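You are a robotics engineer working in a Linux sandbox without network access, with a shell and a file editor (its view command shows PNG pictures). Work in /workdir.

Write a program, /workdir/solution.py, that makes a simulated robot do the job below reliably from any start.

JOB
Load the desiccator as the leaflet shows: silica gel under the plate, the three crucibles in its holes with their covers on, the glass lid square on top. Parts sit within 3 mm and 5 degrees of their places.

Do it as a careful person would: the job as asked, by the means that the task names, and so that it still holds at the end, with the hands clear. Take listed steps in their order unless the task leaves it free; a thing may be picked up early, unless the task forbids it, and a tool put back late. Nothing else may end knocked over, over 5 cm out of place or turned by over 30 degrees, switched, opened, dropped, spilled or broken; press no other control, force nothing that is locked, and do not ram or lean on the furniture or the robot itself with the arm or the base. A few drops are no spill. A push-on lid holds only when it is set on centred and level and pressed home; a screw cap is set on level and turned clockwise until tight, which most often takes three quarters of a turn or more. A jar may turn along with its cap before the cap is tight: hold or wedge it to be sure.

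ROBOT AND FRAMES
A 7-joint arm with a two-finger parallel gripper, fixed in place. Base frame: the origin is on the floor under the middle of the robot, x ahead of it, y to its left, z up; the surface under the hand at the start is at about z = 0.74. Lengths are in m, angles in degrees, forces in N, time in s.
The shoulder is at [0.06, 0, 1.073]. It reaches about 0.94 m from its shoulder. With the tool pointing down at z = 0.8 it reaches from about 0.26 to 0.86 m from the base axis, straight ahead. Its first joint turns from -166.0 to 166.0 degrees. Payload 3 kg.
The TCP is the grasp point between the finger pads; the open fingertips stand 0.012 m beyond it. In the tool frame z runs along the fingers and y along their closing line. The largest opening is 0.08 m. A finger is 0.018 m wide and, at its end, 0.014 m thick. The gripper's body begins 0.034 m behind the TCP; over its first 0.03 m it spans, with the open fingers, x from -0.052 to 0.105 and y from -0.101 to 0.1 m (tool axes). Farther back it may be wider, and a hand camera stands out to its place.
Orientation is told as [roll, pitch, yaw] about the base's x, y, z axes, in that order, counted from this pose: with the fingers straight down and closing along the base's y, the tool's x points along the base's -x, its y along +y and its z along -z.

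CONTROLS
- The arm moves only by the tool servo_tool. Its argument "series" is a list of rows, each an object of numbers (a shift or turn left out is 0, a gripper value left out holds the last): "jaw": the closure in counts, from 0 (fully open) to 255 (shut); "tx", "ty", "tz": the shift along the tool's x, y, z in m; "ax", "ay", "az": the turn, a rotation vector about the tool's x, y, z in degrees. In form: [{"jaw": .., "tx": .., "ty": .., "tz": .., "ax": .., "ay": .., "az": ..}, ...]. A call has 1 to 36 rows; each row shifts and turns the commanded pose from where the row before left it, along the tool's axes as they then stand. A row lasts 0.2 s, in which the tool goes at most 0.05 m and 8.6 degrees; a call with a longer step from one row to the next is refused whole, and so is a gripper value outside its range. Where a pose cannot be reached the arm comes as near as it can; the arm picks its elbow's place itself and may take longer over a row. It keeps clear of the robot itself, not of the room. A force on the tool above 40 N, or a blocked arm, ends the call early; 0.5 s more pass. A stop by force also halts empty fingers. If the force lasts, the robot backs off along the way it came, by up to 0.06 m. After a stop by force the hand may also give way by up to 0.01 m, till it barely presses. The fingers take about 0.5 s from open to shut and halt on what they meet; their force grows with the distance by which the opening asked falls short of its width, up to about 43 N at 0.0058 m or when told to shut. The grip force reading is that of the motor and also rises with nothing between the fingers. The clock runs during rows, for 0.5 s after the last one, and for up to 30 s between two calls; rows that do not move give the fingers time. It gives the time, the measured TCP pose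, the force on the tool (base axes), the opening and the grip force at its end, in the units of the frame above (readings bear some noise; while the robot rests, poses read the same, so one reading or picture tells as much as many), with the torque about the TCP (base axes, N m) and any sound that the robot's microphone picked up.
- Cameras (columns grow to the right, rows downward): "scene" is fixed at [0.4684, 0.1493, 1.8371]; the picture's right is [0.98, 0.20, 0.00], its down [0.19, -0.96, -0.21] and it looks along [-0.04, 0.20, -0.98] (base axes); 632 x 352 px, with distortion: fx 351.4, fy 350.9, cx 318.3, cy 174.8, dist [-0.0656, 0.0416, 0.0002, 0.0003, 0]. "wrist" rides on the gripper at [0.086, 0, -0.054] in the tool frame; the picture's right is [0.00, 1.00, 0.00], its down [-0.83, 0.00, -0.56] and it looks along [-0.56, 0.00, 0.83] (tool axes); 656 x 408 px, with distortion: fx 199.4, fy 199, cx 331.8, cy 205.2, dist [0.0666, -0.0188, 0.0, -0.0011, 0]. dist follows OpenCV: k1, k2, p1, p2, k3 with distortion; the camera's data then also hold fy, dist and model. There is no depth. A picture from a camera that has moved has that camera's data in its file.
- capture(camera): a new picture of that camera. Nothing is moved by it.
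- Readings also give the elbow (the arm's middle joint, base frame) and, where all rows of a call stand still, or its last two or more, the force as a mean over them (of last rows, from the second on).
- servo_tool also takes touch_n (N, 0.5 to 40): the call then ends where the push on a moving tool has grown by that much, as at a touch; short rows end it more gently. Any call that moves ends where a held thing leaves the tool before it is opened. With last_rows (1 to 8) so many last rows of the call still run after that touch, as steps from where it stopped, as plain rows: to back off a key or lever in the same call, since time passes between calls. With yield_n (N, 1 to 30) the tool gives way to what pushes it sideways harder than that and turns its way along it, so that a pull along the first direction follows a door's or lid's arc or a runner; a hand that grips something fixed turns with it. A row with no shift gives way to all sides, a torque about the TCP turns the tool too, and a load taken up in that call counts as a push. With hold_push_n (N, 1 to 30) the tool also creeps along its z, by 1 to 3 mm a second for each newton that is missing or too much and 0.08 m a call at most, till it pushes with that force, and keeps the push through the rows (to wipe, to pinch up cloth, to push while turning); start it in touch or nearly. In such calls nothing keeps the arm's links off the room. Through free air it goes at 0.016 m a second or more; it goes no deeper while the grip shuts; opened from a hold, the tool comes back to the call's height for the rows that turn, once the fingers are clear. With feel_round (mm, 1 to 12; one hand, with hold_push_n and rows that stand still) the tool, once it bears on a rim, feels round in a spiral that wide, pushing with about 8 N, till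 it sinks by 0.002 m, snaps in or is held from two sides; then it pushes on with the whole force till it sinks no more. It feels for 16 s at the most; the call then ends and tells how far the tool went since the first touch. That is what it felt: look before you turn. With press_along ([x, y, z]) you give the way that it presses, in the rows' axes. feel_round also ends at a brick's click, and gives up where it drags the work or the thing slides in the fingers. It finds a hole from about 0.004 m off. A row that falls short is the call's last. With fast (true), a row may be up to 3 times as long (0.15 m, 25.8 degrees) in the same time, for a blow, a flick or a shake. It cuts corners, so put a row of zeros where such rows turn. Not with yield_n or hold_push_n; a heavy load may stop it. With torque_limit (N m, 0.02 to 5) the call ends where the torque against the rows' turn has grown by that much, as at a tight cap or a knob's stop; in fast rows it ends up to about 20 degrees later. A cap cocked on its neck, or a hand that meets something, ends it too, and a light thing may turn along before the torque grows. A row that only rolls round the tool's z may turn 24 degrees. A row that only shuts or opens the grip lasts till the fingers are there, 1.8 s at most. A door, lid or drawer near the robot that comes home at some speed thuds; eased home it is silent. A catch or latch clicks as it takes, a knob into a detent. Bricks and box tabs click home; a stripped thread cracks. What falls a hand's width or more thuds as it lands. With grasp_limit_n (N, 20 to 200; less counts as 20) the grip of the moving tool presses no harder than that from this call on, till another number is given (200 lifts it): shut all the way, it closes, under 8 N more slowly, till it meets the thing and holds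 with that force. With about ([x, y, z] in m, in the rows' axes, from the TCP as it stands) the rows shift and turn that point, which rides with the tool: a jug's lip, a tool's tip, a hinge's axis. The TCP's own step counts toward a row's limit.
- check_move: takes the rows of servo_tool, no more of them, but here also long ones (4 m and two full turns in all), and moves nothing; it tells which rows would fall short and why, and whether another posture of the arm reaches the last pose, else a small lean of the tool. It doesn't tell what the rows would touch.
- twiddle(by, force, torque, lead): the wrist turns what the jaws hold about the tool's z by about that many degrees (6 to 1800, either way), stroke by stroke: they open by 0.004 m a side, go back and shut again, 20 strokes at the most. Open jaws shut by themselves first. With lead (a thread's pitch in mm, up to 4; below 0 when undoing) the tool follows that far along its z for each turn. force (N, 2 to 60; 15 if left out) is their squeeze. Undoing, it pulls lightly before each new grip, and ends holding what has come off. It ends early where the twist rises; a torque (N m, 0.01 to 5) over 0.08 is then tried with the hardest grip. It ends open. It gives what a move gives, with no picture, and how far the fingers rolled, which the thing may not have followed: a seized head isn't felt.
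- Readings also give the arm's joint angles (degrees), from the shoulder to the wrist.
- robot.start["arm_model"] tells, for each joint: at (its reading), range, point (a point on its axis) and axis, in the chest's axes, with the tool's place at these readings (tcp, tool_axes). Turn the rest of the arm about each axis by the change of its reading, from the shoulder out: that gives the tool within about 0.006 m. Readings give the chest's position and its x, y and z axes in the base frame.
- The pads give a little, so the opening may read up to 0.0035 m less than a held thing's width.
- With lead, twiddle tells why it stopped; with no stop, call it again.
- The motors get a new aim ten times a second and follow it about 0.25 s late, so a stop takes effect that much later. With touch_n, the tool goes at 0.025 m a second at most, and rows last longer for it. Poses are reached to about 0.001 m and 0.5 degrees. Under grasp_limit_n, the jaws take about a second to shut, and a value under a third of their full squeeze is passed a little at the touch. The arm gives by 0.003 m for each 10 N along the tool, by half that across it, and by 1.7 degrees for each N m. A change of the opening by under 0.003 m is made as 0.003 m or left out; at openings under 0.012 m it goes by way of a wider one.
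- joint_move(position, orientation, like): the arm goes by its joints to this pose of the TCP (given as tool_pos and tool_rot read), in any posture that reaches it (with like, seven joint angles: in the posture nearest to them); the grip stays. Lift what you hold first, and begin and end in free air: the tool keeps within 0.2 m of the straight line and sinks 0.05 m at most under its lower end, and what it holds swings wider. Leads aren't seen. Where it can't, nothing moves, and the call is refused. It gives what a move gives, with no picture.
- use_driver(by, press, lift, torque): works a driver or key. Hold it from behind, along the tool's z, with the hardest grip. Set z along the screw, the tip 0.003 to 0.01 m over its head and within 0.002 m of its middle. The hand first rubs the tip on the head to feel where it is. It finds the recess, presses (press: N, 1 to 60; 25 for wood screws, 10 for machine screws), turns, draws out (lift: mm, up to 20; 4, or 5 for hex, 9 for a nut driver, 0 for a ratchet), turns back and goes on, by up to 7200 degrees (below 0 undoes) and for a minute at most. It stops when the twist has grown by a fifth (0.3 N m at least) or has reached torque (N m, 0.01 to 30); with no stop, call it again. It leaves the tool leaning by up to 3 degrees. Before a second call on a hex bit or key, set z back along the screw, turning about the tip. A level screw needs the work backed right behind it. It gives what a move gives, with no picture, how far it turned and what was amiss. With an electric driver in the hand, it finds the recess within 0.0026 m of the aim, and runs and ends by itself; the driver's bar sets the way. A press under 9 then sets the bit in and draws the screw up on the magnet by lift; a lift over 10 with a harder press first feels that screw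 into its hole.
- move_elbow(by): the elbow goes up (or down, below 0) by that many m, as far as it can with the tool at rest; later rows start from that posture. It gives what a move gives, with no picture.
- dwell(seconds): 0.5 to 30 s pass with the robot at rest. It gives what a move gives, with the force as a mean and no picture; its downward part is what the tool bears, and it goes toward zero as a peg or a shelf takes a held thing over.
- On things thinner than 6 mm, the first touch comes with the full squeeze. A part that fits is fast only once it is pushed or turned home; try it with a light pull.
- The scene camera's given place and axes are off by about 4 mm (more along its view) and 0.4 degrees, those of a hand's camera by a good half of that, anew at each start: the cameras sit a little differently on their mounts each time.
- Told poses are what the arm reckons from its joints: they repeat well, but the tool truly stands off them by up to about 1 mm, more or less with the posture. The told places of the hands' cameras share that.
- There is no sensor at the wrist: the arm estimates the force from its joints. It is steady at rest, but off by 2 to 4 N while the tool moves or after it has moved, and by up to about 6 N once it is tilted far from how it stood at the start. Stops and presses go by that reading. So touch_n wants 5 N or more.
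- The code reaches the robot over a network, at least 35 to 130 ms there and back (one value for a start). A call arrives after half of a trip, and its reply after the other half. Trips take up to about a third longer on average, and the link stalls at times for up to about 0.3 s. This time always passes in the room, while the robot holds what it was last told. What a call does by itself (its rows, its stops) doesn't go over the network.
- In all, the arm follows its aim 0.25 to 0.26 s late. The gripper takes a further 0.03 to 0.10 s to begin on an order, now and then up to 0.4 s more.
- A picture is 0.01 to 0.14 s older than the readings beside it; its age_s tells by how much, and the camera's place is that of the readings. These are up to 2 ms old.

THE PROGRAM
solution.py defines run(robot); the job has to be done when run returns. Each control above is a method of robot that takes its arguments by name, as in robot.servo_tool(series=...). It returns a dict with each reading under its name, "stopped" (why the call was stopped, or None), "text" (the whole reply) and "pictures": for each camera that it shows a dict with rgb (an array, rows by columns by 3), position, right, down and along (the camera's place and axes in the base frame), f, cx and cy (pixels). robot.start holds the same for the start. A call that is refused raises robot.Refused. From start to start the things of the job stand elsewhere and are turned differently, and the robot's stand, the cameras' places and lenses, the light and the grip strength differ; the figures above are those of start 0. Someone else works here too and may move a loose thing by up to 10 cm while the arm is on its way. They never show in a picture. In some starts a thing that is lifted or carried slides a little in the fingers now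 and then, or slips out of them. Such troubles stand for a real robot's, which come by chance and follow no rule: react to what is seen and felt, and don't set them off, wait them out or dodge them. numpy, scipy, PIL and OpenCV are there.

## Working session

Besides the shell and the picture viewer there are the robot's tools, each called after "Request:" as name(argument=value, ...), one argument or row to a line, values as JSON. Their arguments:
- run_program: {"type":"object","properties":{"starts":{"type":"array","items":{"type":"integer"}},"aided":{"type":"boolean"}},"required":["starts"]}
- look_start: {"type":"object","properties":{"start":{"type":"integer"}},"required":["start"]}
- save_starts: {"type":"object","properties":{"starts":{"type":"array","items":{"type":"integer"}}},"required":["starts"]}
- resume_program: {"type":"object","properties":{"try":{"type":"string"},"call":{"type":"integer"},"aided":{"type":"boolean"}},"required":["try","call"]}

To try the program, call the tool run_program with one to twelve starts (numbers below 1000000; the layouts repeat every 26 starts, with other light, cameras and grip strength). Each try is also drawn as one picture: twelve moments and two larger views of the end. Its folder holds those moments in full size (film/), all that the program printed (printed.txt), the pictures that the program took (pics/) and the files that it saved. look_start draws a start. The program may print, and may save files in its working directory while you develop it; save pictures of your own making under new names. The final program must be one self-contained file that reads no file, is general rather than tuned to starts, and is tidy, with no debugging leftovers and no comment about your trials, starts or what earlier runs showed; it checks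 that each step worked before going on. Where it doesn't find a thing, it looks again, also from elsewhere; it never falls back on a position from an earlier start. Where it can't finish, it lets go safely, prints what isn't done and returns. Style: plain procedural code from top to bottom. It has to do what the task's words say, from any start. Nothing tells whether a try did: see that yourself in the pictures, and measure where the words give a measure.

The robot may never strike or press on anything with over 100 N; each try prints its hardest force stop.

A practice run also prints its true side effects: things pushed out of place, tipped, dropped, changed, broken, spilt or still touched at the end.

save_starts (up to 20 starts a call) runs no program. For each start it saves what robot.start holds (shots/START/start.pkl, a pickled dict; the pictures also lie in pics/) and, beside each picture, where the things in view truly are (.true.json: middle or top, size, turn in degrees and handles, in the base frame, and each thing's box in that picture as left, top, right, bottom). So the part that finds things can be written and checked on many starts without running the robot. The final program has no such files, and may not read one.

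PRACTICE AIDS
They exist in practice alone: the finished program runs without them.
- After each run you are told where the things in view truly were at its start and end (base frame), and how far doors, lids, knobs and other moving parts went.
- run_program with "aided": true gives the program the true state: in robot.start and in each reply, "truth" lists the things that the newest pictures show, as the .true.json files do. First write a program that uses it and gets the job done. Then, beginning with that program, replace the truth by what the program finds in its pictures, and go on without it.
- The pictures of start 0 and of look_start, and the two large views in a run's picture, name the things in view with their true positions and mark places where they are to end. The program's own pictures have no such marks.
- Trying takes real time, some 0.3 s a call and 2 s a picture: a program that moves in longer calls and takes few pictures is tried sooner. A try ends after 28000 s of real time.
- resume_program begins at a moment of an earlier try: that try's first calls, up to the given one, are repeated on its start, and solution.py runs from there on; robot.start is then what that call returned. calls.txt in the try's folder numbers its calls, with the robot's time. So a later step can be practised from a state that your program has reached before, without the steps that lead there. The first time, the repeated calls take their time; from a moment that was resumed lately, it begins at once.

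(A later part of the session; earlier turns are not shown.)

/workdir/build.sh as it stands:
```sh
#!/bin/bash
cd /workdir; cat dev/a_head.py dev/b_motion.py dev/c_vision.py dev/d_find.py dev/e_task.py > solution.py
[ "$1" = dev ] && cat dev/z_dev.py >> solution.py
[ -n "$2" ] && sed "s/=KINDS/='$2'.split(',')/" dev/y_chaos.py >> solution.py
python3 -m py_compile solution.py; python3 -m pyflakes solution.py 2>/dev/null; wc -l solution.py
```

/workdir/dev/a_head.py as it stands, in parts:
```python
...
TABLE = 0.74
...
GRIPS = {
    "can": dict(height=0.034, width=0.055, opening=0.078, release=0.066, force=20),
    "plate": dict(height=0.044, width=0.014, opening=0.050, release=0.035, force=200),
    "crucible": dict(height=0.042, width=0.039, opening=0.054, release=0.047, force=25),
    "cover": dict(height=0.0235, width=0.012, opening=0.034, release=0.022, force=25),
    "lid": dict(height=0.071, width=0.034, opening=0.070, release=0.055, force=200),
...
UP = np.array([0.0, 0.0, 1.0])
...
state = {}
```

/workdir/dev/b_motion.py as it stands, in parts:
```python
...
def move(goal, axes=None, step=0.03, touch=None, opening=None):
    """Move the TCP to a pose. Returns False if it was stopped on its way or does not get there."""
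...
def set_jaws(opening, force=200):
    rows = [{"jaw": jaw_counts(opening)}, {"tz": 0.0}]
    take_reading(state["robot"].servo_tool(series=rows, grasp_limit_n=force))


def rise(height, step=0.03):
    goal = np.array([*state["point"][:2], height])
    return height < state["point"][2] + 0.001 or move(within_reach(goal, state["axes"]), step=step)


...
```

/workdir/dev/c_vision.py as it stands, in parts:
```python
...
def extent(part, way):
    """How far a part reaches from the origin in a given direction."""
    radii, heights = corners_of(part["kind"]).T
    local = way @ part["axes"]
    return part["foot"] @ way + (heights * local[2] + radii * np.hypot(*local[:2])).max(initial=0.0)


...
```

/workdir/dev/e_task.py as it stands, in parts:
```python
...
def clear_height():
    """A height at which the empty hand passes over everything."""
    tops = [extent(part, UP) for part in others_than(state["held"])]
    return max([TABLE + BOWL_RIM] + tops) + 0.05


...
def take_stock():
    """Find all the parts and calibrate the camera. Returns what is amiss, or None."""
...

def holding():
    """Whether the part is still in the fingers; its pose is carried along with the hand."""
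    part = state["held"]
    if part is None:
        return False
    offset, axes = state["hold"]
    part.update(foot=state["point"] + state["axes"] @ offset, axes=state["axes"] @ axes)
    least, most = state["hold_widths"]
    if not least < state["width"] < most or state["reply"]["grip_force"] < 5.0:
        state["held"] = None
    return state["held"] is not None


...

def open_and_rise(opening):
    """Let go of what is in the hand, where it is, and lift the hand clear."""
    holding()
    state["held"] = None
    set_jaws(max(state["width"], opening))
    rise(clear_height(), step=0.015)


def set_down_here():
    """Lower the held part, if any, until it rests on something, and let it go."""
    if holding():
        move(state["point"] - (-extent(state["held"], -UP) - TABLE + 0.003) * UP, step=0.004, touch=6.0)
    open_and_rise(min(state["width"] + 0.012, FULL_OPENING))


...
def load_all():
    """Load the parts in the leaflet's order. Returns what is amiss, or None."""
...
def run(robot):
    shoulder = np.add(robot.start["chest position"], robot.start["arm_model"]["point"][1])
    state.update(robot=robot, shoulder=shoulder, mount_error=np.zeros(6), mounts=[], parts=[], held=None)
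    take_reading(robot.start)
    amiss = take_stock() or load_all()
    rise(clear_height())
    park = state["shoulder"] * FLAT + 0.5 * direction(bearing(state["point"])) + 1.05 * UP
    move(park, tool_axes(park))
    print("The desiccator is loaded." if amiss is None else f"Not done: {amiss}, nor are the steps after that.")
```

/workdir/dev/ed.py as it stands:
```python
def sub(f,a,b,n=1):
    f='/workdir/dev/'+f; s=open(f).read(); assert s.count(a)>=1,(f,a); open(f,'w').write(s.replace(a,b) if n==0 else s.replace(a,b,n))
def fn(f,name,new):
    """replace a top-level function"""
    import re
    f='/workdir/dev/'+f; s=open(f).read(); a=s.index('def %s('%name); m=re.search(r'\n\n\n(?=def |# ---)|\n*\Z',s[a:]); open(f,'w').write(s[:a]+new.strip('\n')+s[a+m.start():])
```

```bash
cd /workdir; cat > /tmp/p2.py <<'EOF'
exec(open('/workdir/dev/ed.py').read())
sub('e_task.py','''    holding()
    state["held"] = None
    set_jaws(opening)
    rise(clear_height(), step=0.015)
    return True
''','''    open_and_rise(opening)
    return True
''')
fn('e_task.py','set_down_here','''def set_down_here(opening):
    """Lower the held part, if any, until it rests on something, and let it go."""
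    if holding():
        drop = -extent(state["held"], -UP) - TABLE + 0.003
        move(state["point"] - drop * UP, step=0.004, touch=6.0)
    open_and_rise(opening)
''')
sub('e_task.py','''            break
    set_down_here()
''','''            break
    set_down_here(GRIPS[part["kind"]]["release"])
''')
sub('e_task.py','''    amiss = take_stock() or load_all()
''','''    try:
        amiss = take_stock() or load_all()
    except robot.Refused as refusal:
        amiss = f"a move was refused ({refusal})"
        set_down_here(state["width"] + 0.012)
''')
sub('e_task.py','''f"Not done: {amiss}, nor are the steps after that.")''','''f"Not done: {amiss}; the steps after that are left.")''')
EOF
python3 /tmp/p2.py; ./build.sh dev; cat dev/c_vision.py
```

```text
1685 solution.py

# ---------------------------------------------------------------- the hand's camera

def camera_pose(view, error=None):
    """Place and axes of the camera for a view, corrected for the error of its mount."""
    error = state["mount_error"] if error is None else error
    return view["told_place"] + view["told_axes"] @ error[:3], view["told_axes"] @ turn(error[3:])


def project(view, points, error=None):
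    eye, axes = camera_pose(view, error)
    local = (points - eye) @ axes
    depth = np.maximum(local[..., 2], 0.002)
    x, y = local[..., 0] / depth, local[..., 1] / depth
    k1, k2, p1, p2, k3 = view["dist"]
    r2 = np.minimum(x * x + y * y, 4.0)
    gain = 1 + r2 * (k1 + r2 * (k2 + r2 * k3))
    u = x * gain + 2 * p1 * x * y + p2 * (r2 + 2 * x * x)
    v = y * gain + p1 * (r2 + 2 * y * y) + 2 * p2 * x * y
    return np.stack([u, v], -1) * view["focal"] + view["centre"]


def sample(image, pixels):
    """Image values at a two-dimensional array of pixels; zero outside of the picture."""
    return cv2.remap(image, pixels.astype(np.float32), None, cv2.INTER_LINEAR)


def make_view(picture, point, axes, opening):
    """A picture with its lens, its brightness and orange images, their edges, and what the hand hides."""
    told_axes = np.array([picture["right"], picture["down"], picture["along"]], float).T
    view = dict(told_place=np.array(picture["position"], float),
                told_axes=Rotation.from_matrix(told_axes).as_matrix(),
                focal=np.array([picture["f"], picture.get("fy", picture["f"])]),
                centre=np.array([picture["cx"], picture["cy"]]) - 0.5,
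                dist=picture.get("dist", np.zeros(5)), point=point, axes=axes)
    rgb = picture["rgb"].astype(np.float32)
    rgb *= 140.0 / np.percentile(rgb, 70)
    view["rgb"] = rgb
    for name, mix, blur, faint in (("light", (0.75, 0.15, 0.1), 0.7, 1.2), ("orange", (1, 0, -1), 0.9, 3.0)):
        image = cv2.GaussianBlur(rgb @ np.float32(mix), (0, 0), blur)
        slope = np.dstack([cv2.Sobel(image, cv2.CV_32F, 1, 0), cv2.Sobel(image, cv2.CV_32F, 0, 1)]) / 8
        sharp = slope - cv2.GaussianBlur(slope, (0, 0), 4.0)
        slope *= np.clip((sharp * slope).sum(2) / ((slope ** 2).sum(2) + 1e-9), 0.0, 1.0)[..., None]
        steep = np.linalg.norm(slope, axis=2, keepdims=True)
        floor = max(faint, 1.8 * float(np.median(steep)))
        view[name] = dict(image=image, edges=slope / np.sqrt(steep ** 2 + floor ** 2), floor=floor)
    free = np.zeros(rgb.shape[:2], np.uint8)
    free[4:-4, 4:-4] = 1
    half = opening / 2
    hidden = [box_points((-0.02, 0.022), (y, y + 0.05), (-0.05, -0.032)) for y in (-0.1, -0.05, 0.0, 0.05)]
    for side in (-1, 1):
        pad = box_points((-0.0095, 0.0095), (side * half, side * (half + 0.013)), (-0.008, 0.0125))
        root = box_points((-0.011, 0.011), (side * (half + 0.008), side * (half + 0.024)), (-0.034, -0.02))
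        hidden += [pad, np.vstack([pad[pad[:, 2] < 0], root])]
    for solid in hidden:
        corners = np.clip(project(view, point + solid @ axes.T), -2000, 2000)
        cv2.fillConvexPoly(free, cv2.convexHull(np.round(corners).astype(np.int32)), 0)
    view["free"] = cv2.erode(free, np.ones((5, 5), np.uint8)).astype(np.float32)
    return view


def look():
    """Take a picture with the hand's camera. Its place also steadies the reading of the tool's pose."""
    picture = state["robot"].capture(camera="wrist")["pictures"]["wrist"]
    place = np.array(picture["position"], float)
    axes = np.array([picture["right"], picture["down"], picture["along"]], float).T
    mounts = state["mounts"]
    mounts.append((axes.T @ (state["point"] - place), axes.T @ state["axes"]))
    state["point"] = place + axes @ np.median([m[0] for m in mounts], axis=0)
    state["axes"] = Rotation.from_matrix(axes @ np.median([m[1] for m in mounts], axis=0)).as_matrix()
    return make_view(picture, state["point"], state["axes"], state["width"])


# ---------------------------------------------------------------- outlines of the parts

def new_part(kind, foot, axes=None):
    return dict(kind=kind, foot=np.array(foot, float), axes=np.eye(3) if axes is None else axes)


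def to_base(part, local):
    return part["foot"] + np.asarray(local) @ part["axes"].T


def footprint(part):
    return SOLIDS[part["kind"]][0][0]


def distance(part, other):
    """How far two parts' feet are apart, seen from above."""
    return np.linalg.norm((part["foot"] - other["foot"])[:2])


def angle_between(part, other):
    return np.degrees(np.arccos(np.clip(part["axes"][:, 2] @ other["axes"][:, 2], -1.0, 1.0)))


def levelled(part):
    return new_part(part["kind"], part["foot"], turn_onto(part["axes"][:, 2], UP) @ part["axes"])


def tilt_of(part):
    return np.degrees(np.arccos(np.clip(part["axes"][2, 2], -1.0, 1.0)))


def has_fallen(part):
    return part["kind"] == "crucible" and tilt_of(part) > 22.0


def middle_of(part):
    return to_base(part, SOLIDS[part["kind"]][-1][2] / 2 * UP)


def hole_places():
    return np.array([HOLE_OFFSET * direction(120 * k) + PLATE_TOP * UP for k in range(3)])


def corners_of(kind):
    corners = np.array([row[:2] for row in PROFILES[kind]], float) / 1000
    return np.vstack([[0.0, corners[0, 1]], corners, [0.0, corners[-1, 1]]])


def extent(part, way):
    """How far a part reaches from the origin in a given direction."""
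    radii, heights = corners_of(part["kind"]).T
    local = way @ part["axes"]
    return part["foot"] @ way + (heights * local[2] + radii * np.hypot(*local[:2])).max(initial=0.0)


def resting(kind, point, axes):
    """A part that is turned in a given way, with its middle over a point and its lowest edge at that height."""
    part = new_part(kind, np.zeros(3), axes)
    return new_part(kind, point + extent(part, -UP) * UP - middle_of(part) * FLAT, axes)


def hidden_by(part, points, eye):
    """Which points have some of a part between them and the eye."""
    start = (points - part["foot"]) @ part["axes"]
    ray = (eye - part["foot"]) @ part["axes"] - start
    ray /= np.linalg.norm(ray, axis=1, keepdims=True)
    climb = np.where(np.abs(ray[:, 2]) < 1e-6, 1e-6, ray[:, 2])
    corners = corners_of(part["kind"])
    hidden = np.zeros(len(points), bool)
    for (r0, z0), (r1, z1) in zip(corners, corners[1:]):
        if z1 - z0 < 0.001 or (part["kind"] in GLASS and max(r0, r1) > 0.02):
            continue
        ends = np.stack([z0 + 0.0002 - start[:, 2], z1 - 0.0002 - start[:, 2]]) / climb
        first, last = np.maximum(ends.min(0), 0.001), np.minimum(ends.max(0), 0.2)
        lengths = first + (last - first) * np.linspace(0, 1, 16)[:, None]
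        passed = start + lengths[..., None] * ray
        wall = r0 + (r1 - r0) * (passed[..., 2] - z0) / (z1 - z0)
        hidden |= (last > first) & (np.hypot(passed[..., 0], passed[..., 1]) < wall - 0.0003).any(0)
    return hidden


def behind_flange(bowl, points, eye):
    """Which points have the bowl's frosted flange between them and the eye."""
    share = (bowl["foot"][2] + BOWL_RIM - points[:, 2]) / np.maximum(eye[2] - points[:, 2], 1e-6)
    radius = np.linalg.norm((points + share[:, None] * (eye - points) - bowl["foot"]) * FLAT, axis=1)
    return (share > 0) & (share < 1) & (radius > BOWL_INSIDE - 0.001) & (radius < footprint(bowl) + 0.001)


def outline(view, part, others=(), spacing=2.5, with_holes=True):
    """The edge points of a part that a view should show: in the part's frame, in the picture,
    their outward normals there, and the sign of the brightness step along these."""
    kind = part["kind"]
    eye = camera_pose(view)[0]
    local_eye = (eye - part["foot"]) @ part["axes"]
    pitch = spacing * max(np.linalg.norm(local_eye), 0.05) / view["focal"][0]
    corners = corners_of(kind)
    most = 24 if kind == "lid" and tilt_of(part) > 20.0 else 150    # a leaning lid shows little but its knob
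    pieces = []

    def circle(radius):
        angles = np.linspace(0, 2 * np.pi, int(np.clip(2 * np.pi * radius / pitch, 12, most)), endpoint=False)
        outward = np.stack([np.cos(angles), np.sin(angles), 0 * angles], -1)
        return outward, np.cross(UP, outward)

    def add(points, along, outward, sign, chosen, outer=False):
        if sign is not None:
            pieces.append(np.hstack([points, along, outward, np.tile([sign, outer], (len(points), 1))])[chosen])

    for k, (_, _, as_outline, as_crease, as_wall) in enumerate(PROFILES[kind], 1):
        (radius, height), before, after = corners[k], corners[k] - corners[k - 1], corners[k + 1] - corners[k]
        outward, along = circle(radius)
        points = radius * outward + height * UP
        faces = [((local_eye - points) * (dz * outward - dr * UP)).sum(1) > 0 for dr, dz in (before, after)]
        add(points, along, outward, as_outline, faces[0] != faces[1], outer=after[1] > 0 or before[1] > 0)
        add(points, along, outward, None if tilt_of(part) > 55.0 else as_crease, faces[0] & faces[1])
        if as_wall is not None:
            edge_on = (radius + after[0] / after[1] * (local_eye[2] - height)) / np.hypot(*local_eye[:2])
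            share = np.linspace(0.1, 0.9, int(np.clip(after[1] / pitch, 3, 20)))[:, None]
            for side in (-1, 1) if abs(edge_on) < 1 else ():
                angle = np.arctan2(local_eye[1], local_eye[0]) + side * np.arccos(edge_on)
                outward = direction(np.degrees(angle)) + 0 * share
                along = after[0] * outward + after[1] * UP
                add(radius * outward + height * UP + share * along, along / np.linalg.norm(after),
                    outward, as_wall, share[:, 0] > 0)
    if kind == "plate" and with_holes:
        outward, along = circle(HOLE_RADIUS)
        for middle in hole_places():
            add(middle + HOLE_RADIUS * outward, along, outward, 1, outward @ (local_eye - middle) > 0)
    table = np.vstack(pieces)
    points = to_base(part, table[:, :3])
    pixels = project(view, points)
    along, outward = (project(view, points + 1e-4 * table[:, k:k + 3] @ part["axes"].T) - pixels for k in (3, 6))
    normals = along[:, ::-1] * [1, -1] / (np.linalg.norm(along, axis=1, keepdims=True) + 1e-12)
    normals *= np.where((normals * outward).sum(1) < 0, -1, 1)[:, None]
    shown = ~hidden_by(part, points, eye)
    for other in others:
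        if other is not part and np.linalg.norm(other["foot"] - part["foot"]) < 0.25:
            shown &= ~hidden_by(other, points, eye)
            if other["kind"] == "bowl" and kind not in GLASS:
                shown &= ~behind_flange(other, points, eye)
    signs = table[:, 9]
    if kind in PORCELAIN and part["foot"][2] > TABLE + 0.02:
        signs = signs * (table[:, 10] == 0)
    return table[shown, :3], pixels[shown], normals[shown], signs[shown]


def channel(view, part):
    return view["orange" if part["kind"] == "can" else "light"]


def agreement(view, part, pixels, normals, signs):
    """For rows of outline pixels: the sum of their agreement with the picture's edges (1 for a
    clear edge, 0 for chance), and how many of them are in sight."""
    free = sample(view["free"], pixels)
    edges = sample(channel(view, part)["edges"], pixels)
    across = edges[..., 0] * normals[:, 0] + edges[..., 1] * normals[:, 1]
    along = edges[..., 0] * normals[:, 1] - edges[..., 1] * normals[:, 0]
    score = np.where(signs == 0, across ** 2 - along ** 2, signs * across * np.abs(across))
    return (score * free).sum(1), free.sum(1)


def match(view, part, others=()):
    """How well a part's outline agrees with a view, from about 0 to 1."""
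    _, pixels, normals, signs = outline(view, part, others)
    if len(pixels) < 8:
        return 0.0
    total, seen = agreement(view, part, pixels[None], normals, signs)
    return float(total[0] / max(seen[0], 0.4 * len(pixels), 20))


def shifted_matches(views, part, shifts, others=(), with_holes=True):
    """The match of a part in several views for each of many small shifts of it."""
    total, weight = np.zeros(len(shifts)), np.zeros(len(shifts))
    for view in views:
        local, pixels, normals, signs = outline(view, part, others, with_holes=with_holes)
        every = slice(None, None, 1 + len(local) // 100)
        local, pixels, normals, signs = local[every], pixels[every], normals[every], signs[every]
        if len(local) < 8:
            continue
        points = to_base(part, local)
        slopes = np.stack([project(view, points + 0.001 * step) - pixels for step in np.eye(3)]) / 0.001
        moved = np.float32(pixels) + np.tensordot(np.float32(shifts), np.float32(slopes), 1)
        moved += np.float32(project(view, points[0] + shifts) - moved[:, 0])[:, None]
        score, seen = agreement(view, part, moved, np.float32(normals), np.float32(signs))
        total += score / len(local)
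        weight += seen / len(local)
    return total / np.maximum(weight, 0.5 + 0.2 * (len(views) - 1))


def grid(reach, step, axes=((1, 0, 0), (0, 1, 0))):
    """Shifts that cover a square along two axes."""
    span = np.arange(-round(reach / step), round(reach / step) + 1) * step
    return np.stack(np.meshgrid(span, span), -1).reshape(-1, 2) @ np.array(axes, float)


def edge_points(view, part, others, reach):
    """Where the picture's edges lie near a part's outline: (points of the part, pixels, normals, weights)."""
    local, pixels, normals, signs = outline(view, part, others)
    if not len(local):
        return local, pixels, normals, signs
    image = channel(view, part)
    steps = np.arange(-reach - 1, reach + 1.01, 0.5)
    lines = pixels[:, None] + steps[:, None] * normals[:, None]
    aside = (normals[:, ::-1] * [1, -1])[:, None]
    profile = np.mean([sample(image["image"], lines + k * aside) for k in (-1, 0, 1)], axis=0)
    slope = profile[:, 2:] - profile[:, :-2]
    slope = np.where(signs[:, None] == 0, np.abs(slope), signs[:, None] * slope)
    inner = slope[:, 1:-1]
    peaks = (inner >= slope[:, :-2]) & (inner >= slope[:, 2:])
    best = np.argmax(inner * peaks * np.exp(-(steps[2:-2] / reach) ** 2), axis=1) + 1
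    rows = np.arange(len(local))
    before, peak, after = (slope[rows, best + k] for k in (-1, 0, 1))
    offset = steps[best + 1] + 0.25 * (before - after) / np.minimum(before - 2 * peak + after, -1e-6)
    good = peaks[rows, best - 1] & (peak > 0.8 * image["floor"]) & (sample(view["free"], pixels[None])[0] > 0.99)
    weights = peak / np.hypot(peak, 2.5 * image["floor"])
    weights /= 0.3 * np.sqrt(max(good.sum(), 20) / 20)
    return local[good], (pixels + offset[:, None] * normals)[good], normals[good], weights[good]


def misfit(view, part, edges, error=None):
    """Distances of edge points from a part's outline, weighted, with large ones played down."""
    local, pixels, normals, weights = edges
    gaps = ((project(view, to_base(part, local), error) - pixels) * normals).sum(1)
    return weights * 0.4 * np.arcsinh(gaps / 0.4)


def changed(part, change):
    """The part shifted by change[:3] and turned by change[3:] about its foot (base axes)."""
    return new_part(part["kind"], part["foot"] + change[:3], turn(change[3:]) @ part["axes"])


def pose_gap(part, expected, spread, frame=np.eye(3), pivot=0.0):
    """How far a part's pose is from an expected one, in units of the spread (m and degrees along the
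    frame's axes); the shift is that of the point on its axis at the pivot's height."""
    shift = to_base(part, pivot * UP) - to_base(expected, pivot * UP)
    angles = np.degrees(Rotation.from_matrix(part["axes"] @ expected["axes"].T).as_rotvec())
    return np.concatenate([shift @ frame, angles @ frame]) / spread


def refine(views, part, others, prior):
    """Fit a part's pose to the edges near its outline; prior(part) gives the gaps to what is expected."""
    for reach in (3.0, 2.0, 1.5):
        edges = [edge_points(view, part, others, reach) for view in views]
        if sum(len(found[0]) for found in edges) < 8:
            break

        def gaps(change):
            trial = changed(part, change)
            return np.concatenate([misfit(view, trial, found) for view, found in zip(views, edges)] + [prior(trial)])

        fit = least_squares(gaps, np.zeros(6), x_scale=[0.001] * 3 + [0.02] * 3, method="lm", max_nfev=120)
        part = changed(part, fit.x)
    return part


def turn_to_holes(views, plate, others=()):
    """The plate turned about its axis so that its holes lie on those in the views."""
    trials = [changed(plate, np.array([0, 0, 0, *(plate["axes"][:, 2] * np.radians(angle))]))
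              for angle in np.arange(-60, 60, 2.5)]
    return max(trials, key=lambda trial: sum(match(view, trial, others) for view in views))


def locate(views, part, others=(), reach=0.008, rise_spread=0.0005, tilt_spread=0.3):
    """Find a standing part near where it is expected. Returns it and its match."""
    others = [other for other in others if other is not part]
    shifts = grid(reach, max(0.001, reach / 14))
    best = shifts[np.argmax(shifted_matches(views, part, shifts, others))]
    spread = np.array([0.02, 0.02, rise_spread, tilt_spread, tilt_spread, 10.0])
    found = refine(views, new_part(part["kind"], part["foot"] + best, part["axes"]), others,
                   lambda trial: pose_gap(trial, part, spread))
    return found, np.mean([match(view, found, others) for view in views])
```

```bash
cd /workdir; cat dev/d_find.py
```

```text
# ---------------------------------------------------------------- finding the parts

def solve_mount(sightings, parts):
    """Fit the camera's mount error and the parts' poses to sightings (view, index of the part, pose
    in that view alone). Returns the parts and each sighting's typical misfit."""
    edges = [edge_points(view, seen, (), 2.0) for view, _, seen in sightings]
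    mount_spread = np.array([0.0025] * 3 + [np.radians(0.3)] * 3)
    spreads = {"plate": np.array([0.05, 0.05, 0.002, 0.5, 0.5, 20.0]),
               "bowl": np.array([0.05, 0.05, 0.0002, 0.2, 0.2, 1.0])}

    def unpack(values):
        return [changed(part, values[6 * k + 6:6 * k + 12]) for k, part in enumerate(parts)]

    def misfits(values):
        trials = unpack(values)
        return [misfit(view, trials[k], found, values[:6]) for (view, k, _), found in zip(sightings, edges)]

    def gaps(values):
        priors = [pose_gap(trial, part, spreads[part["kind"]]) for trial, part in zip(unpack(values), parts)]
        return np.concatenate(misfits(values) + priors + [values[:6] / mount_spread])

    start = np.concatenate([state["mount_error"], np.zeros(6 * len(parts))])
    fit = least_squares(gaps, start, x_scale=([0.001] * 3 + [0.005] * 3) * (1 + len(parts)))
    state["mount_error"] = fit.x[:6]
    return unpack(fit.x), [np.median(np.abs(m / found[3])) for m, found in zip(misfits(fit.x), edges)]


def overlaps(part, others):
    """Whether a part would be where one of the others is; there is room under the bowl's flange."""
    for other in others:
        slack = 0.012 + 0.008 * (other["kind"] == "bowl") + 0.006 * has_fallen(part) * (other["kind"] != "crucible")
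        if np.linalg.norm((middle_of(part) - middle_of(other)) * FLAT) < footprint(part) + footprint(other) - slack:
            return True
    return False


def in_sight(view, points):
    eye, axes = camera_pose(view)
    ahead = (points - eye) @ axes[:, 2] > 0.5 * np.linalg.norm(points - eye, axis=1)
    return ahead & (sample(view["free"], project(view, points)[None])[0] > 0.5)


def search(views, kind, middle, reach, others, tilt=0.0, floor=None):
    """Parts of a kind that may rest round a middle with a given tilt, the likeliest first.
    They are on the table or a tray unless the height of another floor is given."""
    side, dislike, headings = (0.1, 0.0, 12) if reach > 0.3 else (0.05, 1.0, 24 if kind in PORCELAIN else 48)
    if floor is None:
        floor = TABLE + (0.0 if kind == "bowl" else 0.75 * TRAY_FLOOR)
    stances = [turn(np.radians(tilt) * direction(360 * k / headings)) for k in range(headings if tilt else 1)]
    tiles = middle * FLAT + floor * UP + grid(reach, side)
    radius = np.linalg.norm((tiles - state["shoulder"])[:, :2], axis=1)
    shifts = grid(side / 2, 0.0025)
    count = int(round(np.sqrt(len(shifts))))
    found = []
    for tile in tiles[(radius > 0.3) & (radius < 1.02)]:
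        showing = [view for view in views if in_sight(view, tile + grid(side / 2, side / 2)).any()]
        for axes in stances if showing else ():
            part = resting(kind, tile, axes)
            scores = shifted_matches(showing, part, shifts, with_holes=False).reshape(count, count)
            peaks = (scores >= cv2.dilate(scores, np.ones((9, 9)))) & (scores > 0.25)
            found += [(scores.flat[k], new_part(kind, part["foot"] + shifts[k], axes)) for k in np.flatnonzero(peaks)]
    chosen = []
    for _, part in sorted(found, key=lambda entry: dislike * np.linalg.norm(entry[1]["foot"] - middle) - entry[0]):
        if len(chosen) < 3 and not overlaps(part, list(others) + chosen):
            chosen.append(part)
    return chosen


def sight(views, part, others, reach, rise_spread=0.003):
    """A part's pose near where it is expected, or None if the views do not show it there.
    A standing part's tilt counts only if it is marked and seen from the side."""
    if tilt_of(part) > 20.0 or (tilt_of(part) > 8.0 and part["kind"] == "plate"):
        found = locate(views, part, others, reach, 0.003, 2.0)[0]
        found = turn_to_holes(views, found, others) if part["kind"] == "plate" else found
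        found, score = locate(views, found, others, 0.002, 0.003, 2.0)
        return found if score > SURE[part["kind"]] else None
    rays = [camera_pose(view)[0] - part["foot"] for view in views]
    from_side = any(ray[2] < 0.94 * np.linalg.norm(ray) for ray in rays)
    start = levelled(part) if from_side else part
    if part["kind"] == "bowl" and state["mount_error"].any():
        rise_spread = 0.0002
    if part["kind"] == "plate":
        start = turn_to_holes(views, locate(views, start, others, reach, rise_spread, 6.0)[0], others)
        start = levelled(start) if from_side else start
    found, score = locate(views, start, others, reach, rise_spread, 0.1)
    if from_side and part["kind"] != "bowl":
        tilted, tilted_score = locate(views, part if tilt_of(part) > 1.0 else start, others, reach, rise_spread, 6.0)
        if tilt_of(tilted) > (2.5 if part["kind"] == "crucible" else 3.5) and tilted_score > score + 0.02:
            found, score = tilted, tilted_score
    return found if score > SURE[part["kind"]] else None


def mistaken(view, part):
    """Whether what looks like a crucible is more like a cover, or the other way round."""
    if part["kind"] not in PORCELAIN:
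        return False
    rival = PORCELAIN[part["kind"] == PORCELAIN[0]]
    brim = to_base(part, SOLIDS[part["kind"]][0][2] * UP)
    ray = camera_pose(view)[0] - brim
    foot = brim + ray / ray[2] * (SOLIDS[rival][0][2] - SOLIDS[part["kind"]][0][2]) - SOLIDS[rival][0][2] * UP
    return locate([view], new_part(rival, foot), (), 0.012, 0.003, 0.1)[1] > match(view, part)


def clarity(view, part, others):
    """A part's match with a view, less where much of it is hidden or where only some of its sides agree."""
    _, pixels, normals, signs = outline(view, part, others)
    if len(pixels) < 8:
        return 0.0
    sides = np.round(np.arctan2(normals[:, 1], normals[:, 0]) / (np.pi / 4)) % 8
    total, seen = np.array([agreement(view, part, pixels[None, sides == side], normals[sides == side],
                                      signs[sides == side]) for side in np.unique(sides)])[..., 0].T
    weights = np.minimum(seen, 0.08 * len(pixels))
    even = (weights * total / np.maximum(seen, 1e-6)).sum() / max(weights.sum(), 1e-6)
    return even * min(1.0, seen.sum() / len(outline(view, part)[0]) / 0.6)


def spot_in(view, kind, place, others, reach=0.15, tilt=0.0, floor=None):
    """The parts of a kind that a view seems to show round a place, the likeliest first."""
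    rivals = [other for other in others if floor is None or other["kind"] == kind]
    for candidate in search([view], kind, place, reach, rivals, tilt, floor):
        found = sight([view], candidate, others, 0.004)
        if found is not None and not overlaps(found, rivals) and not mistaken(view, found):
            yield found


def spot_leaning(view, kind, bowl, others):
    """The plate or the lid, where a view seems to show it leaning against the bowl's flange."""
    trials = []
    for outward in map(direction, range(0, 360, 6)):
        shifts = grid(0.025, 0.0025, (outward, 0.4 * np.cross(UP, outward)))
        for tilt in np.radians(np.arange(27, 60, 3)):
            axes = turn(np.cross(UP, outward) * tilt)
            edge = bowl["foot"] + (footprint(bowl) + BOWL_RIM / np.tan(tilt) - 0.018) * outward + 0.002 * UP
            foot = edge - SOLIDS[kind][0][0] * axes @ outward
            scores = shifted_matches([view], new_part(kind, foot, axes), shifts, with_holes=False)
            trials.append((scores.max(), new_part(kind, foot + shifts[np.argmax(scores)], axes)))
    best = sorted(trials, key=lambda trial: -trial[0])[:6]
    return [found for found in (sight([view], part, others, 0.003) for _, part in best) if found is not None]


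def borne_out(sightings, views, others):
    """Of the sightings (view, part), the one that another of the views bears out best, fitted to both, or None."""
    fits = []
    for view, seen in sightings:
        apart = [second for second in views if np.linalg.norm(second["told_place"] - view["told_place"]) > 0.06]
        for pair in [(view, second) for second in apart]:
            found = sight(pair, seen, others, 0.005)
            if found is None or overlaps(found, [other for other in others if other["kind"] == seen["kind"]]):
                continue
            scores = [clarity(one, found, others) for one in pair]
            if min(scores) > SURE[seen["kind"]] - 0.15 and np.mean(scores) > SURE[seen["kind"]] + 0.06:
                fits.append((np.mean(scores), found))
    return max(fits, key=lambda fit: fit[0])[1] if fits else None


def held_pose(view, expected, others=()):
    """The pose of a part in the fingers, which may have slid or swung a little. Returns it and its match."""
    axes = view["axes"]
    pivot = float((view["point"] - expected["foot"]) @ expected["axes"][:, 2])
    shifts = grid(0.010, 0.001, (axes[:, 0], axes[:, 2]))
    costs = (np.linalg.norm(shifts, axis=1) / 0.010) ** 2 * 0.06
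    trials = []
    for angle in np.arange(-20, 21, 4):
        swing = turn(axes[:, 1] * np.radians(angle))
        part = new_part(expected["kind"], view["point"] + swing @ (expected["foot"] - view["point"]),
                        swing @ expected["axes"])
        scores = shifted_matches([view], part, shifts, others) - costs - 0.06 * (angle / 20) ** 2
        trials.append((scores.max(), new_part(part["kind"], part["foot"] + shifts[np.argmax(scores)], part["axes"])))
    spread = np.array([0.003, 0.001, 0.003, 3.0, 8.0, 10.0])
    found = refine([view], max(trials, key=lambda trial: trial[0])[1], others,
                   lambda trial: pose_gap(trial, expected, spread, axes, pivot))
    return found, match(view, found, others)
```

Request:
run_program(
  starts=[23,19,15,18,11,14,21,3,7,10,0,2],
  aided=true,
)

```text
start 23: the program ran to its end; ended at 318 s after 197 calls; force stops 0; side effects: none; picture: runs/035_start23/film.png
truly, at the start (base frame, m): desiccator bowl middle [0.528, 0.324, 0.783], turned -50.0 degrees; silica gel can middle [0.938, -0.006, 0.755], turned 117.0 degrees; porcelain plate middle [0.299, 0.409, 0.77], turned -20.0 degrees; crucible middle [0.725, 0.204, 0.764], turned -45.0 degrees; crucible cover middle [0.605, 0.085, 0.751], turned -164.0 degrees; crucible middle [0.776, 0.153, 0.764], turned -45.0 degrees; crucible cover middle [0.717, 0.093, 0.755], turned -45.0 degrees; crucible middle [0.827, 0.102, 0.764], turned -45.0 degrees; crucible cover middle [0.769, 0.041, 0.755], turned -45.0 degrees; desiccator lid middle [0.424, 0.558, 0.783], turned -40.0 degrees; desiccator tray middle [0.367, 0.491, 0.745], turned -40.0 degrees
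truly, at the end (base frame, m): desiccator bowl middle [0.528, 0.324, 0.783], turned -50.0 degrees; porcelain plate middle [0.529, 0.326, 0.812], turned -45.0 degrees; crucible middle [0.556, 0.354, 0.794], turned -12.0 degrees; crucible cover middle [0.559, 0.355, 0.819], turned -159.0 degrees; crucible middle [0.539, 0.289, 0.794], turned 49.0 degrees; crucible cover middle [0.717, 0.093, 0.755], turned -45.0 degrees; crucible middle [0.491, 0.336, 0.794], turned -68.0 degrees; crucible cover middle [0.769, 0.041, 0.755], turned -45.0 degrees; desiccator lid middle [0.424, 0.558, 0.783], turned -40.0 degrees; desiccator tray middle [0.367, 0.491, 0.745], turned -40.0 degrees
cru 41.0/7 cru 36.7/2 cru 38.9/2 cov 43.1/8 cov 43.8/7 cov 298.5/0 cov 371.7/0 lid 256.1/0 pla 2.2/0 can 1.0/0
cpu 39 pics 63 pick_up:7 find_again:1 hunt:1 ['Not done: a cover is not on its crucible; the steps after that are left.']

start 19: the program ran to its end; ended at 365 s after 232 calls; force stops 0; side effects: none; picture: runs/035_start19/film.png
truly, at the start (base frame, m): desiccator bowl middle [0.539, 0.466, 0.783], turned -56.0 degrees; silica gel can middle [0.775, 0.036, 0.755], turned 0.0 degrees; porcelain plate middle [0.219, 0.577, 0.77], turned -27.0 degrees; crucible middle [0.655, 0.345, 0.764], turned -45.0 degrees; crucible cover middle [0.573, 0.194, 0.751], turned 137.0 degrees; crucible middle [0.706, 0.294, 0.764], turned -45.0 degrees; crucible cover middle [0.646, 0.235, 0.755], turned -45.0 degrees; crucible middle [0.757, 0.243, 0.764], turned -45.0 degrees; crucible cover middle [0.699, 0.182, 0.755], turned -45.0 degrees; desiccator lid middle [0.362, 0.708, 0.783], turned -47.0 degrees; crucible tray middle [0.7, 0.24, 0.745], turned -45.0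 degrees
truly, at the end (base frame, m): desiccator bowl middle [0.539, 0.466, 0.783], turned -56.0 degrees; porcelain plate middle [0.541, 0.466, 0.812], turned -57.0 degrees; crucible cover middle [0.507, 0.483, 0.819], turned 171.0 degrees; crucible middle [0.506, 0.484, 0.794], turned -83.0 degrees; crucible cover middle [0.574, 0.488, 0.819], turned -24.0 degrees; crucible middle [0.543, 0.427, 0.794], turned 30.0 degrees; crucible cover middle [0.543, 0.428, 0.819], turned -19.0 degrees; desiccator lid middle [0.539, 0.466, 0.865], turned -70.0 degrees; crucible tray middle [0.7, 0.24, 0.745], turned -45.0 degrees; desiccator tray middle [0.297, 0.648, 0.745], turned -47.0 degrees
cru 37.6/0 cru 39.2/1 cru 40.8/0 cov 36.2/0 cov 41.3/0 cov 38.2/1 lid 0.0/0 pla 2.0/0 can 2.0/0
cpu 36 pics 71 pick_up:10 find_again:1 hunt:1 let_go:1 ['The desiccator is loaded.']

start 15: the program ran to its end; ended at 434 s after 278 calls; force stops 0; side effects: none; picture: runs/035_start15/film.png
truly, at the start (base frame, m): desiccator bowl middle [0.479, 0.416, 0.783], turned -50.0 degrees; silica gel can middle [0.864, 0.037, 0.755], turned 99.0 degrees; porcelain plate middle [0.26, 0.539, 0.77], turned -24.0 degrees; crucible middle [0.69, 0.31, 0.764], turned -45.0 degrees; crucible cover middle [0.588, 0.183, 0.753], turned 108.0 degrees; crucible middle [0.741, 0.259, 0.764], turned -45.0 degrees; crucible cover middle [0.682, 0.199, 0.755], turned -45.0 degrees; crucible middle [0.792, 0.208, 0.764], turned -45.0 degrees; crucible cover middle [0.734, 0.147, 0.755], turned -45.0 degrees; desiccator lid middle [0.394, 0.679, 0.783], turned -44.0 degrees
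truly, at the end (base frame, m): desiccator bowl middle [0.479, 0.416, 0.783], turned -50.0 degrees; porcelain plate middle [0.481, 0.416, 0.812], turned -53.0 degrees; crucible cover middle [0.512, 0.439, 0.819], turned 111.0 degrees; crucible cover middle [0.445, 0.431, 0.819], turned -22.0 degrees; crucible cover middle [0.486, 0.378, 0.819], turned -15.0 degrees; desiccator lid middle [0.481, 0.417, 0.865], turned -62.0 degrees; desiccator tray middle [0.333, 0.615, 0.745], turned -44.0 degrees
cru 40.2/1 cru 37.2/0 cru 39.5/2 cov 40.2/1 cov 37.2/0 cov 38.6/2 lid 2.2/0 pla 2.0/0 can 2.0/0
cpu 41 pics 86 pick_up:11 set_upright:1 find_again:2 hunt:2 let_go:2 ['The desiccator is loaded.']

start 18: the program ran to its end; ended at 387 s after 248 calls; force stops 0; side effects: none; picture: runs/035_start18/film.png
truly, at the start (base frame, m): desiccator bowl middle [0.45, 0.417, 0.783], turned -32.0 degrees; silica gel can middle [0.748, -0.006, 0.755], turned -159.0 degrees; porcelain plate middle [0.19, 0.518, 0.77], turned -28.0 degrees; crucible middle [0.619, 0.31, 0.764], turned -45.0 degrees; crucible cover middle [0.502, 0.19, 0.751], turned 10.0 degrees; crucible middle [0.67, 0.259, 0.764], turned -45.0 degrees; crucible cover middle [0.611, 0.199, 0.755], turned -45.0 degrees; crucible middle [0.721, 0.208, 0.764], turned -45.0 degrees; crucible cover middle [0.663, 0.147, 0.755], turned -45.0 degrees; desiccator lid middle [0.334, 0.648, 0.783], turned -48.0 degrees; crucible tray middle [0.665, 0.205, 0.745], turned -45.0 degrees; desiccator tray middle [0.269, 0.589, 0.745], turned -48.0 degrees
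truly, at the end (base frame, m): desiccator bowl middle [0.45, 0.417, 0.783], turned -32.0 degrees; porcelain plate middle [0.452, 0.418, 0.812], turned -57.0 degrees; crucible middle [0.484, 0.44, 0.794], turned -27.0 degrees; crucible cover middle [0.484, 0.439, 0.819], turned 23.0 degrees; crucible cover middle [0.417, 0.436, 0.819], turned -2.0 degrees; crucible middle [0.454, 0.379, 0.794], turned 34.0 degrees; crucible cover middle [0.454, 0.38, 0.819], turned -15.0 degrees; desiccator lid middle [0.451, 0.418, 0.865], turned -68.0 degrees; desiccator tray middle [0.269, 0.589, 0.745], turned -48.0 degrees; crucible tray middle [0.665, 0.205, 0.745], turned -45.0 degrees; desiccator leaflet middle [0.739, 0.553, 0.873], turned -45.0 degrees
cru 38.1/0 cru 41.0/1 cru 38.2/1 cov 40.5/1 cov 38.1/0 cov 37.2/1 lid 1.4/0 pla 2.2/0 can 2.2/0
cpu 36 pics 76 pick_up:9 slide_can:1 find_again:1 hunt:1 ['The desiccator is loaded.']

start 11: the program ran to its end; ended at 338 s after 225 calls; force stops 0; side effects: none; picture: runs/035_start11/film.png
truly, at the start (base frame, m): desiccator bowl middle [0.708, -0.081, 0.783], turned -110.0 degrees; silica gel can middle [0.699, -0.483, 0.759], turned -93.0 degrees; porcelain plate middle [0.611, 0.197, 0.77], turned -69.0 degrees; crucible middle [0.753, -0.276, 0.764], turned -93.0 degrees; crucible cover middle [0.669, -0.269, 0.755], turned -93.0 degrees; crucible middle [0.749, -0.348, 0.764], turned -93.0 degrees; crucible cover middle [0.665, -0.343, 0.755], turned -93.0 degrees; crucible middle [0.745, -0.42, 0.764], turned -93.0 degrees; crucible cover middle [0.661, -0.417, 0.755], turned -93.0 degrees; desiccator lid middle [0.805, 0.2, 0.783], turned -89.0 degrees; crucible tray middle [0.705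, -0.379, 0.745], turned -93.0 degrees
truly, at the end (base frame, m): desiccator bowl middle [0.708, -0.081, 0.783], turned -110.0 degrees; porcelain plate middle [0.707, -0.084, 0.812], turned -95.0 degrees; crucible middle [0.685, -0.115, 0.794], turned 0.0 degrees; crucible cover middle [0.746, -0.088, 0.819], turned -47.0 degrees; crucible middle [0.691, -0.048, 0.794], turned -131.0 degrees; crucible cover middle [0.685, -0.116, 0.819], turned -67.0 degrees; crucible cover middle [0.691, -0.049, 0.819], turned -70.0 degrees; desiccator lid middle [0.708, -0.082, 0.865], turned -111.0 degrees; desiccator tray middle [0.717, 0.199, 0.745], turned -89.0 degrees
cru 41.0/1 cru 37.1/1 cru 38.5/1 cov 38.6/1 cov 41.9/1 cov 36.2/1 lid 1.0/0 pla 3.2/0 can 2.2/0
cpu 32 pics 69 pick_up:9 ['The desiccator is loaded.']

start 14: the program ran to its end; ended at 406 s after 257 calls; force stops 0; side effects: none; picture: runs/035_start14/film.png
truly, at the start (base frame, m): desiccator bowl middle [0.431, 0.479, 0.783], turned -42.0 degrees; silica gel can middle [0.764, 0.106, 0.755], turned 138.0 degrees; porcelain plate middle [0.177, 0.566, 0.77], turned -27.0 degrees; crucible middle [0.584, 0.345, 0.764], turned -45.0 degrees; crucible cover middle [0.366, 0.329, 0.751], turned -125.0 degrees; crucible middle [0.635, 0.294, 0.764], turned -45.0 degrees; crucible cover middle [0.576, 0.235, 0.755], turned -45.0 degrees; crucible middle [0.686, 0.243, 0.764], turned -45.0 degrees; crucible cover middle [0.628, 0.182, 0.755], turned -45.0 degrees; desiccator lid middle [0.319, 0.698, 0.783], turned -47.0 degrees; crucible tray middle [0.629, 0.24, 0.745], turned -45.0 degrees
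truly, at the end (base frame, m): desiccator bowl middle [0.431, 0.479, 0.783], turned -42.0 degrees; porcelain plate middle [0.432, 0.478, 0.812], turned -53.0 degrees; crucible cover middle [0.463, 0.502, 0.819], turned -120.0 degrees; crucible cover middle [0.396, 0.494, 0.819], turned -14.0 degrees; crucible cover middle [0.437, 0.439, 0.819], turned -13.0 degrees; desiccator lid middle [0.431, 0.48, 0.865], turned -64.0 degrees; desiccator tray middle [0.255, 0.638, 0.745], turned -47.0 degrees; crucible tray middle [0.629, 0.24, 0.745], turned -45.0 degrees
cru 37.7/1 cru 40.4/0 cru 39.4/0 cov 39.4/0 cov 38.1/1 cov 40.4/0 lid 1.0/0 pla 1.4/0 can 1.4/0
cpu 39 pics 77 pick_up:9 set_upright:1 slide_can:1 ['The desiccator is loaded.']

start 21: the program ran to its end; ended at 395 s after 247 calls; force stops 0; side effects: none; picture: runs/035_start21/film.png
truly, at the start (base frame, m): desiccator bowl middle [0.58, 0.487, 0.783], turned -48.0 degrees; silica gel can middle [0.918, 0.086, 0.755], turned -164.0 degrees; porcelain plate middle [0.332, 0.544, 0.77], turned -23.0 degrees; crucible middle [0.725, 0.345, 0.764], turned -45.0 degrees; crucible cover middle [0.638, 0.208, 0.753], turned -15.0 degrees; crucible middle [0.776, 0.294, 0.764], turned -45.0 degrees; crucible cover middle [0.717, 0.235, 0.755], turned -45.0 degrees; crucible middle [0.827, 0.243, 0.764], turned -45.0 degrees; crucible cover middle [0.769, 0.182, 0.755], turned -45.0 degrees; desiccator lid middle [0.464, 0.686, 0.783], turned -43.0 degrees
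truly, at the end (base frame, m): desiccator bowl middle [0.58, 0.487, 0.783], turned -48.0 degrees; porcelain plate middle [0.578, 0.486, 0.812], turned -43.0 degrees; crucible middle [0.589, 0.448, 0.794], turned 51.0 degrees; crucible cover middle [0.604, 0.514, 0.819], turned -13.0 degrees; crucible middle [0.54, 0.495, 0.794], turned -82.0 degrees; crucible cover middle [0.589, 0.449, 0.819], turned -16.0 degrees; crucible cover middle [0.541, 0.495, 0.819], turned -14.0 degrees; desiccator lid middle [0.58, 0.486, 0.865], turned -59.0 degrees; desiccator tray middle [0.404, 0.622, 0.745], turned -43.0 degrees
cru 40.0/0 cru 40.8/0 cru 36.8/1 cov 36.1/1 cov 39.1/0 cov 39.8/0 lid 1.0/0 pla 2.2/0 can 1.4/0
cpu 37 pics 75 pick_up:10 find_again:1 hunt:1 ['The desiccator is loaded.']

start 3: the program ran to its end; ended at 338 s after 225 calls; force stops 0; side effects: none; picture: runs/035_start3/film.png
truly, at the start (base frame, m): desiccator bowl middle [0.62, 0.345, 0.783], turned -47.0 degrees; silica gel can middle [0.859, 0.028, 0.759], turned 44.0 degrees; porcelain plate middle [0.337, 0.458, 0.77], turned -34.0 degrees; crucible middle [0.761, 0.239, 0.764], turned -45.0 degrees; crucible cover middle [0.69, 0.085, 0.753], turned 139.0 degrees; crucible middle [0.812, 0.188, 0.764], turned -45.0 degrees; crucible cover middle [0.752, 0.129, 0.755], turned -45.0 degrees; crucible middle [0.863, 0.137, 0.764], turned -45.0 degrees; crucible cover middle [0.805, 0.076, 0.755], turned -45.0 degrees; desiccator lid middle [0.494, 0.572, 0.783], turned -54.0 degrees; crucible tray middle [0.806, 0.134, 0.745], turned -45.0 degrees
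truly, at the end (base frame, m): desiccator bowl middle [0.62, 0.345, 0.783], turned -47.0 degrees; porcelain plate middle [0.62, 0.345, 0.812], turned -62.0 degrees; crucible middle [0.587, 0.366, 0.794], turned -82.0 degrees; crucible cover middle [0.588, 0.366, 0.819], turned 120.0 degrees; crucible middle [0.619, 0.306, 0.794], turned 30.0 degrees; crucible cover middle [0.656, 0.364, 0.819], turned -24.0 degrees; crucible cover middle [0.62, 0.306, 0.819], turned -23.0 degrees; desiccator lid middle [0.619, 0.346, 0.865], turned -75.0 degrees; desiccator tray middle [0.423, 0.52, 0.745], turned -54.0 degrees
cru 39.1/2 cru 39.0/1 cru 39.8/0 cov 38.3/2 cov 40.7/0 cov 39.0/1 lid 1.4/0 pla 0.0/0 can 0.0/0
cpu 34 pics 69 pick_up:9 ['The desiccator is loaded.']

start 7: the program ran to its end; ended at 366 s after 236 calls; force stops 0; side effects: none; picture: runs/035_start7/film.png
truly, at the start (base frame, m): desiccator bowl middle [0.62, 0.458, 0.783], turned -48.0 degrees; silica gel can middle [0.883, 0.062, 0.755], turned 136.0 degrees; porcelain plate middle [0.338, 0.55, 0.77], turned -27.0 degrees; crucible middle [0.725, 0.345, 0.764], turned -45.0 degrees; crucible cover middle [0.56, 0.301, 0.751], turned 126.0 degrees; crucible middle [0.776, 0.294, 0.764], turned -45.0 degrees; crucible cover middle [0.717, 0.235, 0.755], turned -45.0 degrees; crucible middle [0.827, 0.243, 0.764], turned -45.0 degrees; crucible cover middle [0.769, 0.182, 0.755], turned -45.0 degrees; desiccator lid middle [0.481, 0.681, 0.783], turned -47.0 degrees
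truly, at the end (base frame, m): desiccator bowl middle [0.62, 0.458, 0.783], turned -48.0 degrees; porcelain plate middle [0.621, 0.457, 0.812], turned -51.0 degrees; crucible middle [0.584, 0.472, 0.794], turned -158.0 degrees; crucible cover middle [0.651, 0.482, 0.819], turned 134.0 degrees; crucible middle [0.627, 0.419, 0.794], turned 30.0 degrees; crucible cover middle [0.585, 0.472, 0.819], turned -29.0 degrees; crucible middle [0.651, 0.482, 0.794], turned -15.0 degrees; crucible cover middle [0.627, 0.419, 0.819], turned -16.0 degrees; desiccator lid middle [0.62, 0.459, 0.865], turned -66.0 degrees; desiccator tray middle [0.416, 0.621, 0.745], turned -47.0 degrees
cru 39.6/0 cru 38.6/0 cru 39.2/1 cov 39.2/1 cov 37.7/0 cov 39.6/0 lid 1.0/0 pla 1.4/0 can 0.0/0
cpu 37 pics 72 pick_up:9 slide_can:1 ['The desiccator is loaded.']

start 10: the program ran to its end; ended at 403 s after 249 calls; force stops 0; side effects: none; picture: runs/035_start10/film.png
truly, at the start (base frame, m): desiccator bowl middle [0.614, 0.349, 0.783], turned -48.0 degrees; silica gel can middle [0.869, -0.064, 0.755], turned -75.0 degrees; porcelain plate middle [0.348, 0.423, 0.77], turned -26.0 degrees; crucible middle [0.767, 0.221, 0.764], turned -48.0 degrees; crucible cover middle [0.669, 0.147, 0.755], turned 69.0 degrees; crucible middle [0.815, 0.168, 0.764], turned -48.0 degrees; crucible cover middle [0.753, 0.112, 0.755], turned -48.0 degrees; crucible middle [0.863, 0.114, 0.764], turned -48.0 degrees; crucible cover middle [0.802, 0.056, 0.755], turned -48.0 degrees; desiccator lid middle [0.486, 0.559, 0.783], turned -46.0 degrees; desiccator tray middle [0.423, 0.497, 0.745], turned -46.0 degrees
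truly, at the end (base frame, m): desiccator bowl middle [0.614, 0.349, 0.783], turned -48.0 degrees; porcelain plate middle [0.615, 0.35, 0.812], turned -49.0 degrees; crucible middle [0.622, 0.312, 0.794], turned 38.0 degrees; crucible cover middle [0.644, 0.375, 0.819], turned 88.0 degrees; crucible middle [0.578, 0.363, 0.794], turned -78.0 degrees; crucible cover middle [0.623, 0.311, 0.819], turned -36.0 degrees; crucible cover middle [0.578, 0.362, 0.819], turned -18.0 degrees; desiccator lid middle [0.614, 0.35, 0.865], turned -66.0 degrees; desiccator tray middle [0.424, 0.497, 0.745], turned -46.0 degrees
cru 37.9/0 cru 38.6/0 cru 39.7/0 cov 39.7/0 cov 39.1/0 cov 38.3/0 lid 1.0/0 pla 1.4/0 can 1.4/0
cpu 36 pics 77 pick_up:10 find_again:2 hunt:2 ['The desiccator is loaded.']

start 0: the program ran to its end; ended at 373 s after 248 calls; force stops 0; side effects: none; picture: runs/035_start0/film.png
truly, at the start (base frame, m): desiccator bowl middle [0.516, 0.454, 0.783], turned -26.0 degrees; silica gel can middle [0.808, 0.092, 0.755], turned -9.0 degrees; porcelain plate middle [0.262, 0.552, 0.77], turned -21.0 degrees; crucible middle [0.655, 0.345, 0.764], turned -45.0 degrees; crucible cover middle [0.55, 0.224, 0.753], turned -169.0 degrees; crucible middle [0.706, 0.294, 0.764], turned -45.0 degrees; crucible cover middle [0.646, 0.235, 0.755], turned -45.0 degrees; crucible middle [0.757, 0.243, 0.764], turned -45.0 degrees; crucible cover middle [0.699, 0.182, 0.755], turned -45.0 degrees; desiccator lid middle [0.389, 0.699, 0.783], turned -41.0 degrees; desiccator tray middle [0.331, 0.632, 0.745], turned -41.0 degrees
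truly, at the end (base frame, m): desiccator bowl middle [0.516, 0.454, 0.783], turned -26.0 degrees; porcelain plate middle [0.517, 0.454, 0.812], turned -46.0 degrees; crucible cover middle [0.547, 0.482, 0.819], turned -164.0 degrees; crucible middle [0.48, 0.465, 0.794], turned -74.0 degrees; crucible cover middle [0.481, 0.465, 0.819], turned -26.0 degrees; crucible middle [0.527, 0.417, 0.794], turned 45.0 degrees; crucible cover middle [0.527, 0.418, 0.819], turned -18.0 degrees; desiccator lid middle [0.516, 0.455, 0.865], turned -61.0 degrees; desiccator tray middle [0.331, 0.632, 0.745], turned -41.0 degrees; crucible tray middle [0.7, 0.241, 0.745], turned -45.0 degrees
cru 37.6/1 cru 38.6/1 cru 40.3/3 cov 41.8/3 cov 36.7/1 cov 37.6/1 lid 1.0/0 pla 1.0/0 can 1.0/0
cpu 37 pics 77 pick_up:10 ['The desiccator is loaded.']

start 2: the program ran to its end; ended at 337 s after 227 calls; force stops 0; side effects: none; picture: runs/035_start2/film.png
truly, at the start (base frame, m): desiccator bowl middle [0.549, 0.521, 0.783], turned -51.0 degrees; silica gel can middle [0.854, 0.118, 0.755], turned 174.0 degrees; porcelain plate middle [0.244, 0.629, 0.77], turned -37.0 degrees; crucible middle [0.694, 0.369, 0.764], turned -43.0 degrees; crucible cover middle [0.621, 0.218, 0.753], turned 111.0 degrees; crucible middle [0.747, 0.32, 0.764], turned -43.0 degrees; crucible cover middle [0.69, 0.258, 0.755], turned -43.0 degrees; crucible middle [0.8, 0.271, 0.764], turned -43.0 degrees; crucible cover middle [0.744, 0.208, 0.755], turned -43.0 degrees; desiccator lid middle [0.407, 0.734, 0.783], turned -57.0 degrees
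truly, at the end (base frame, m): desiccator bowl middle [0.549, 0.521, 0.783], turned -51.0 degrees; porcelain plate middle [0.549, 0.522, 0.812], turned -64.0 degrees; crucible middle [0.584, 0.539, 0.794], turned -34.0 degrees; crucible cover middle [0.518, 0.544, 0.819], turned 112.0 degrees; crucible middle [0.517, 0.544, 0.794], turned -92.0 degrees; crucible cover middle [0.585, 0.54, 0.819], turned -19.0 degrees; crucible middle [0.546, 0.483, 0.794], turned 28.0 degrees; crucible cover middle [0.546, 0.484, 0.819], turned -13.0 degrees; desiccator lid middle [0.549, 0.522, 0.865], turned -76.0 degrees
cru 39.4/0 cru 38.1/0 cru 39.4/0 cov 38.6/0 cov 40.7/0 cov 37.1/0 lid 1.0/0 pla 1.0/0 can 1.0/0
cpu 34 pics 70 pick_up:9 ['The desiccator is loaded.']
```

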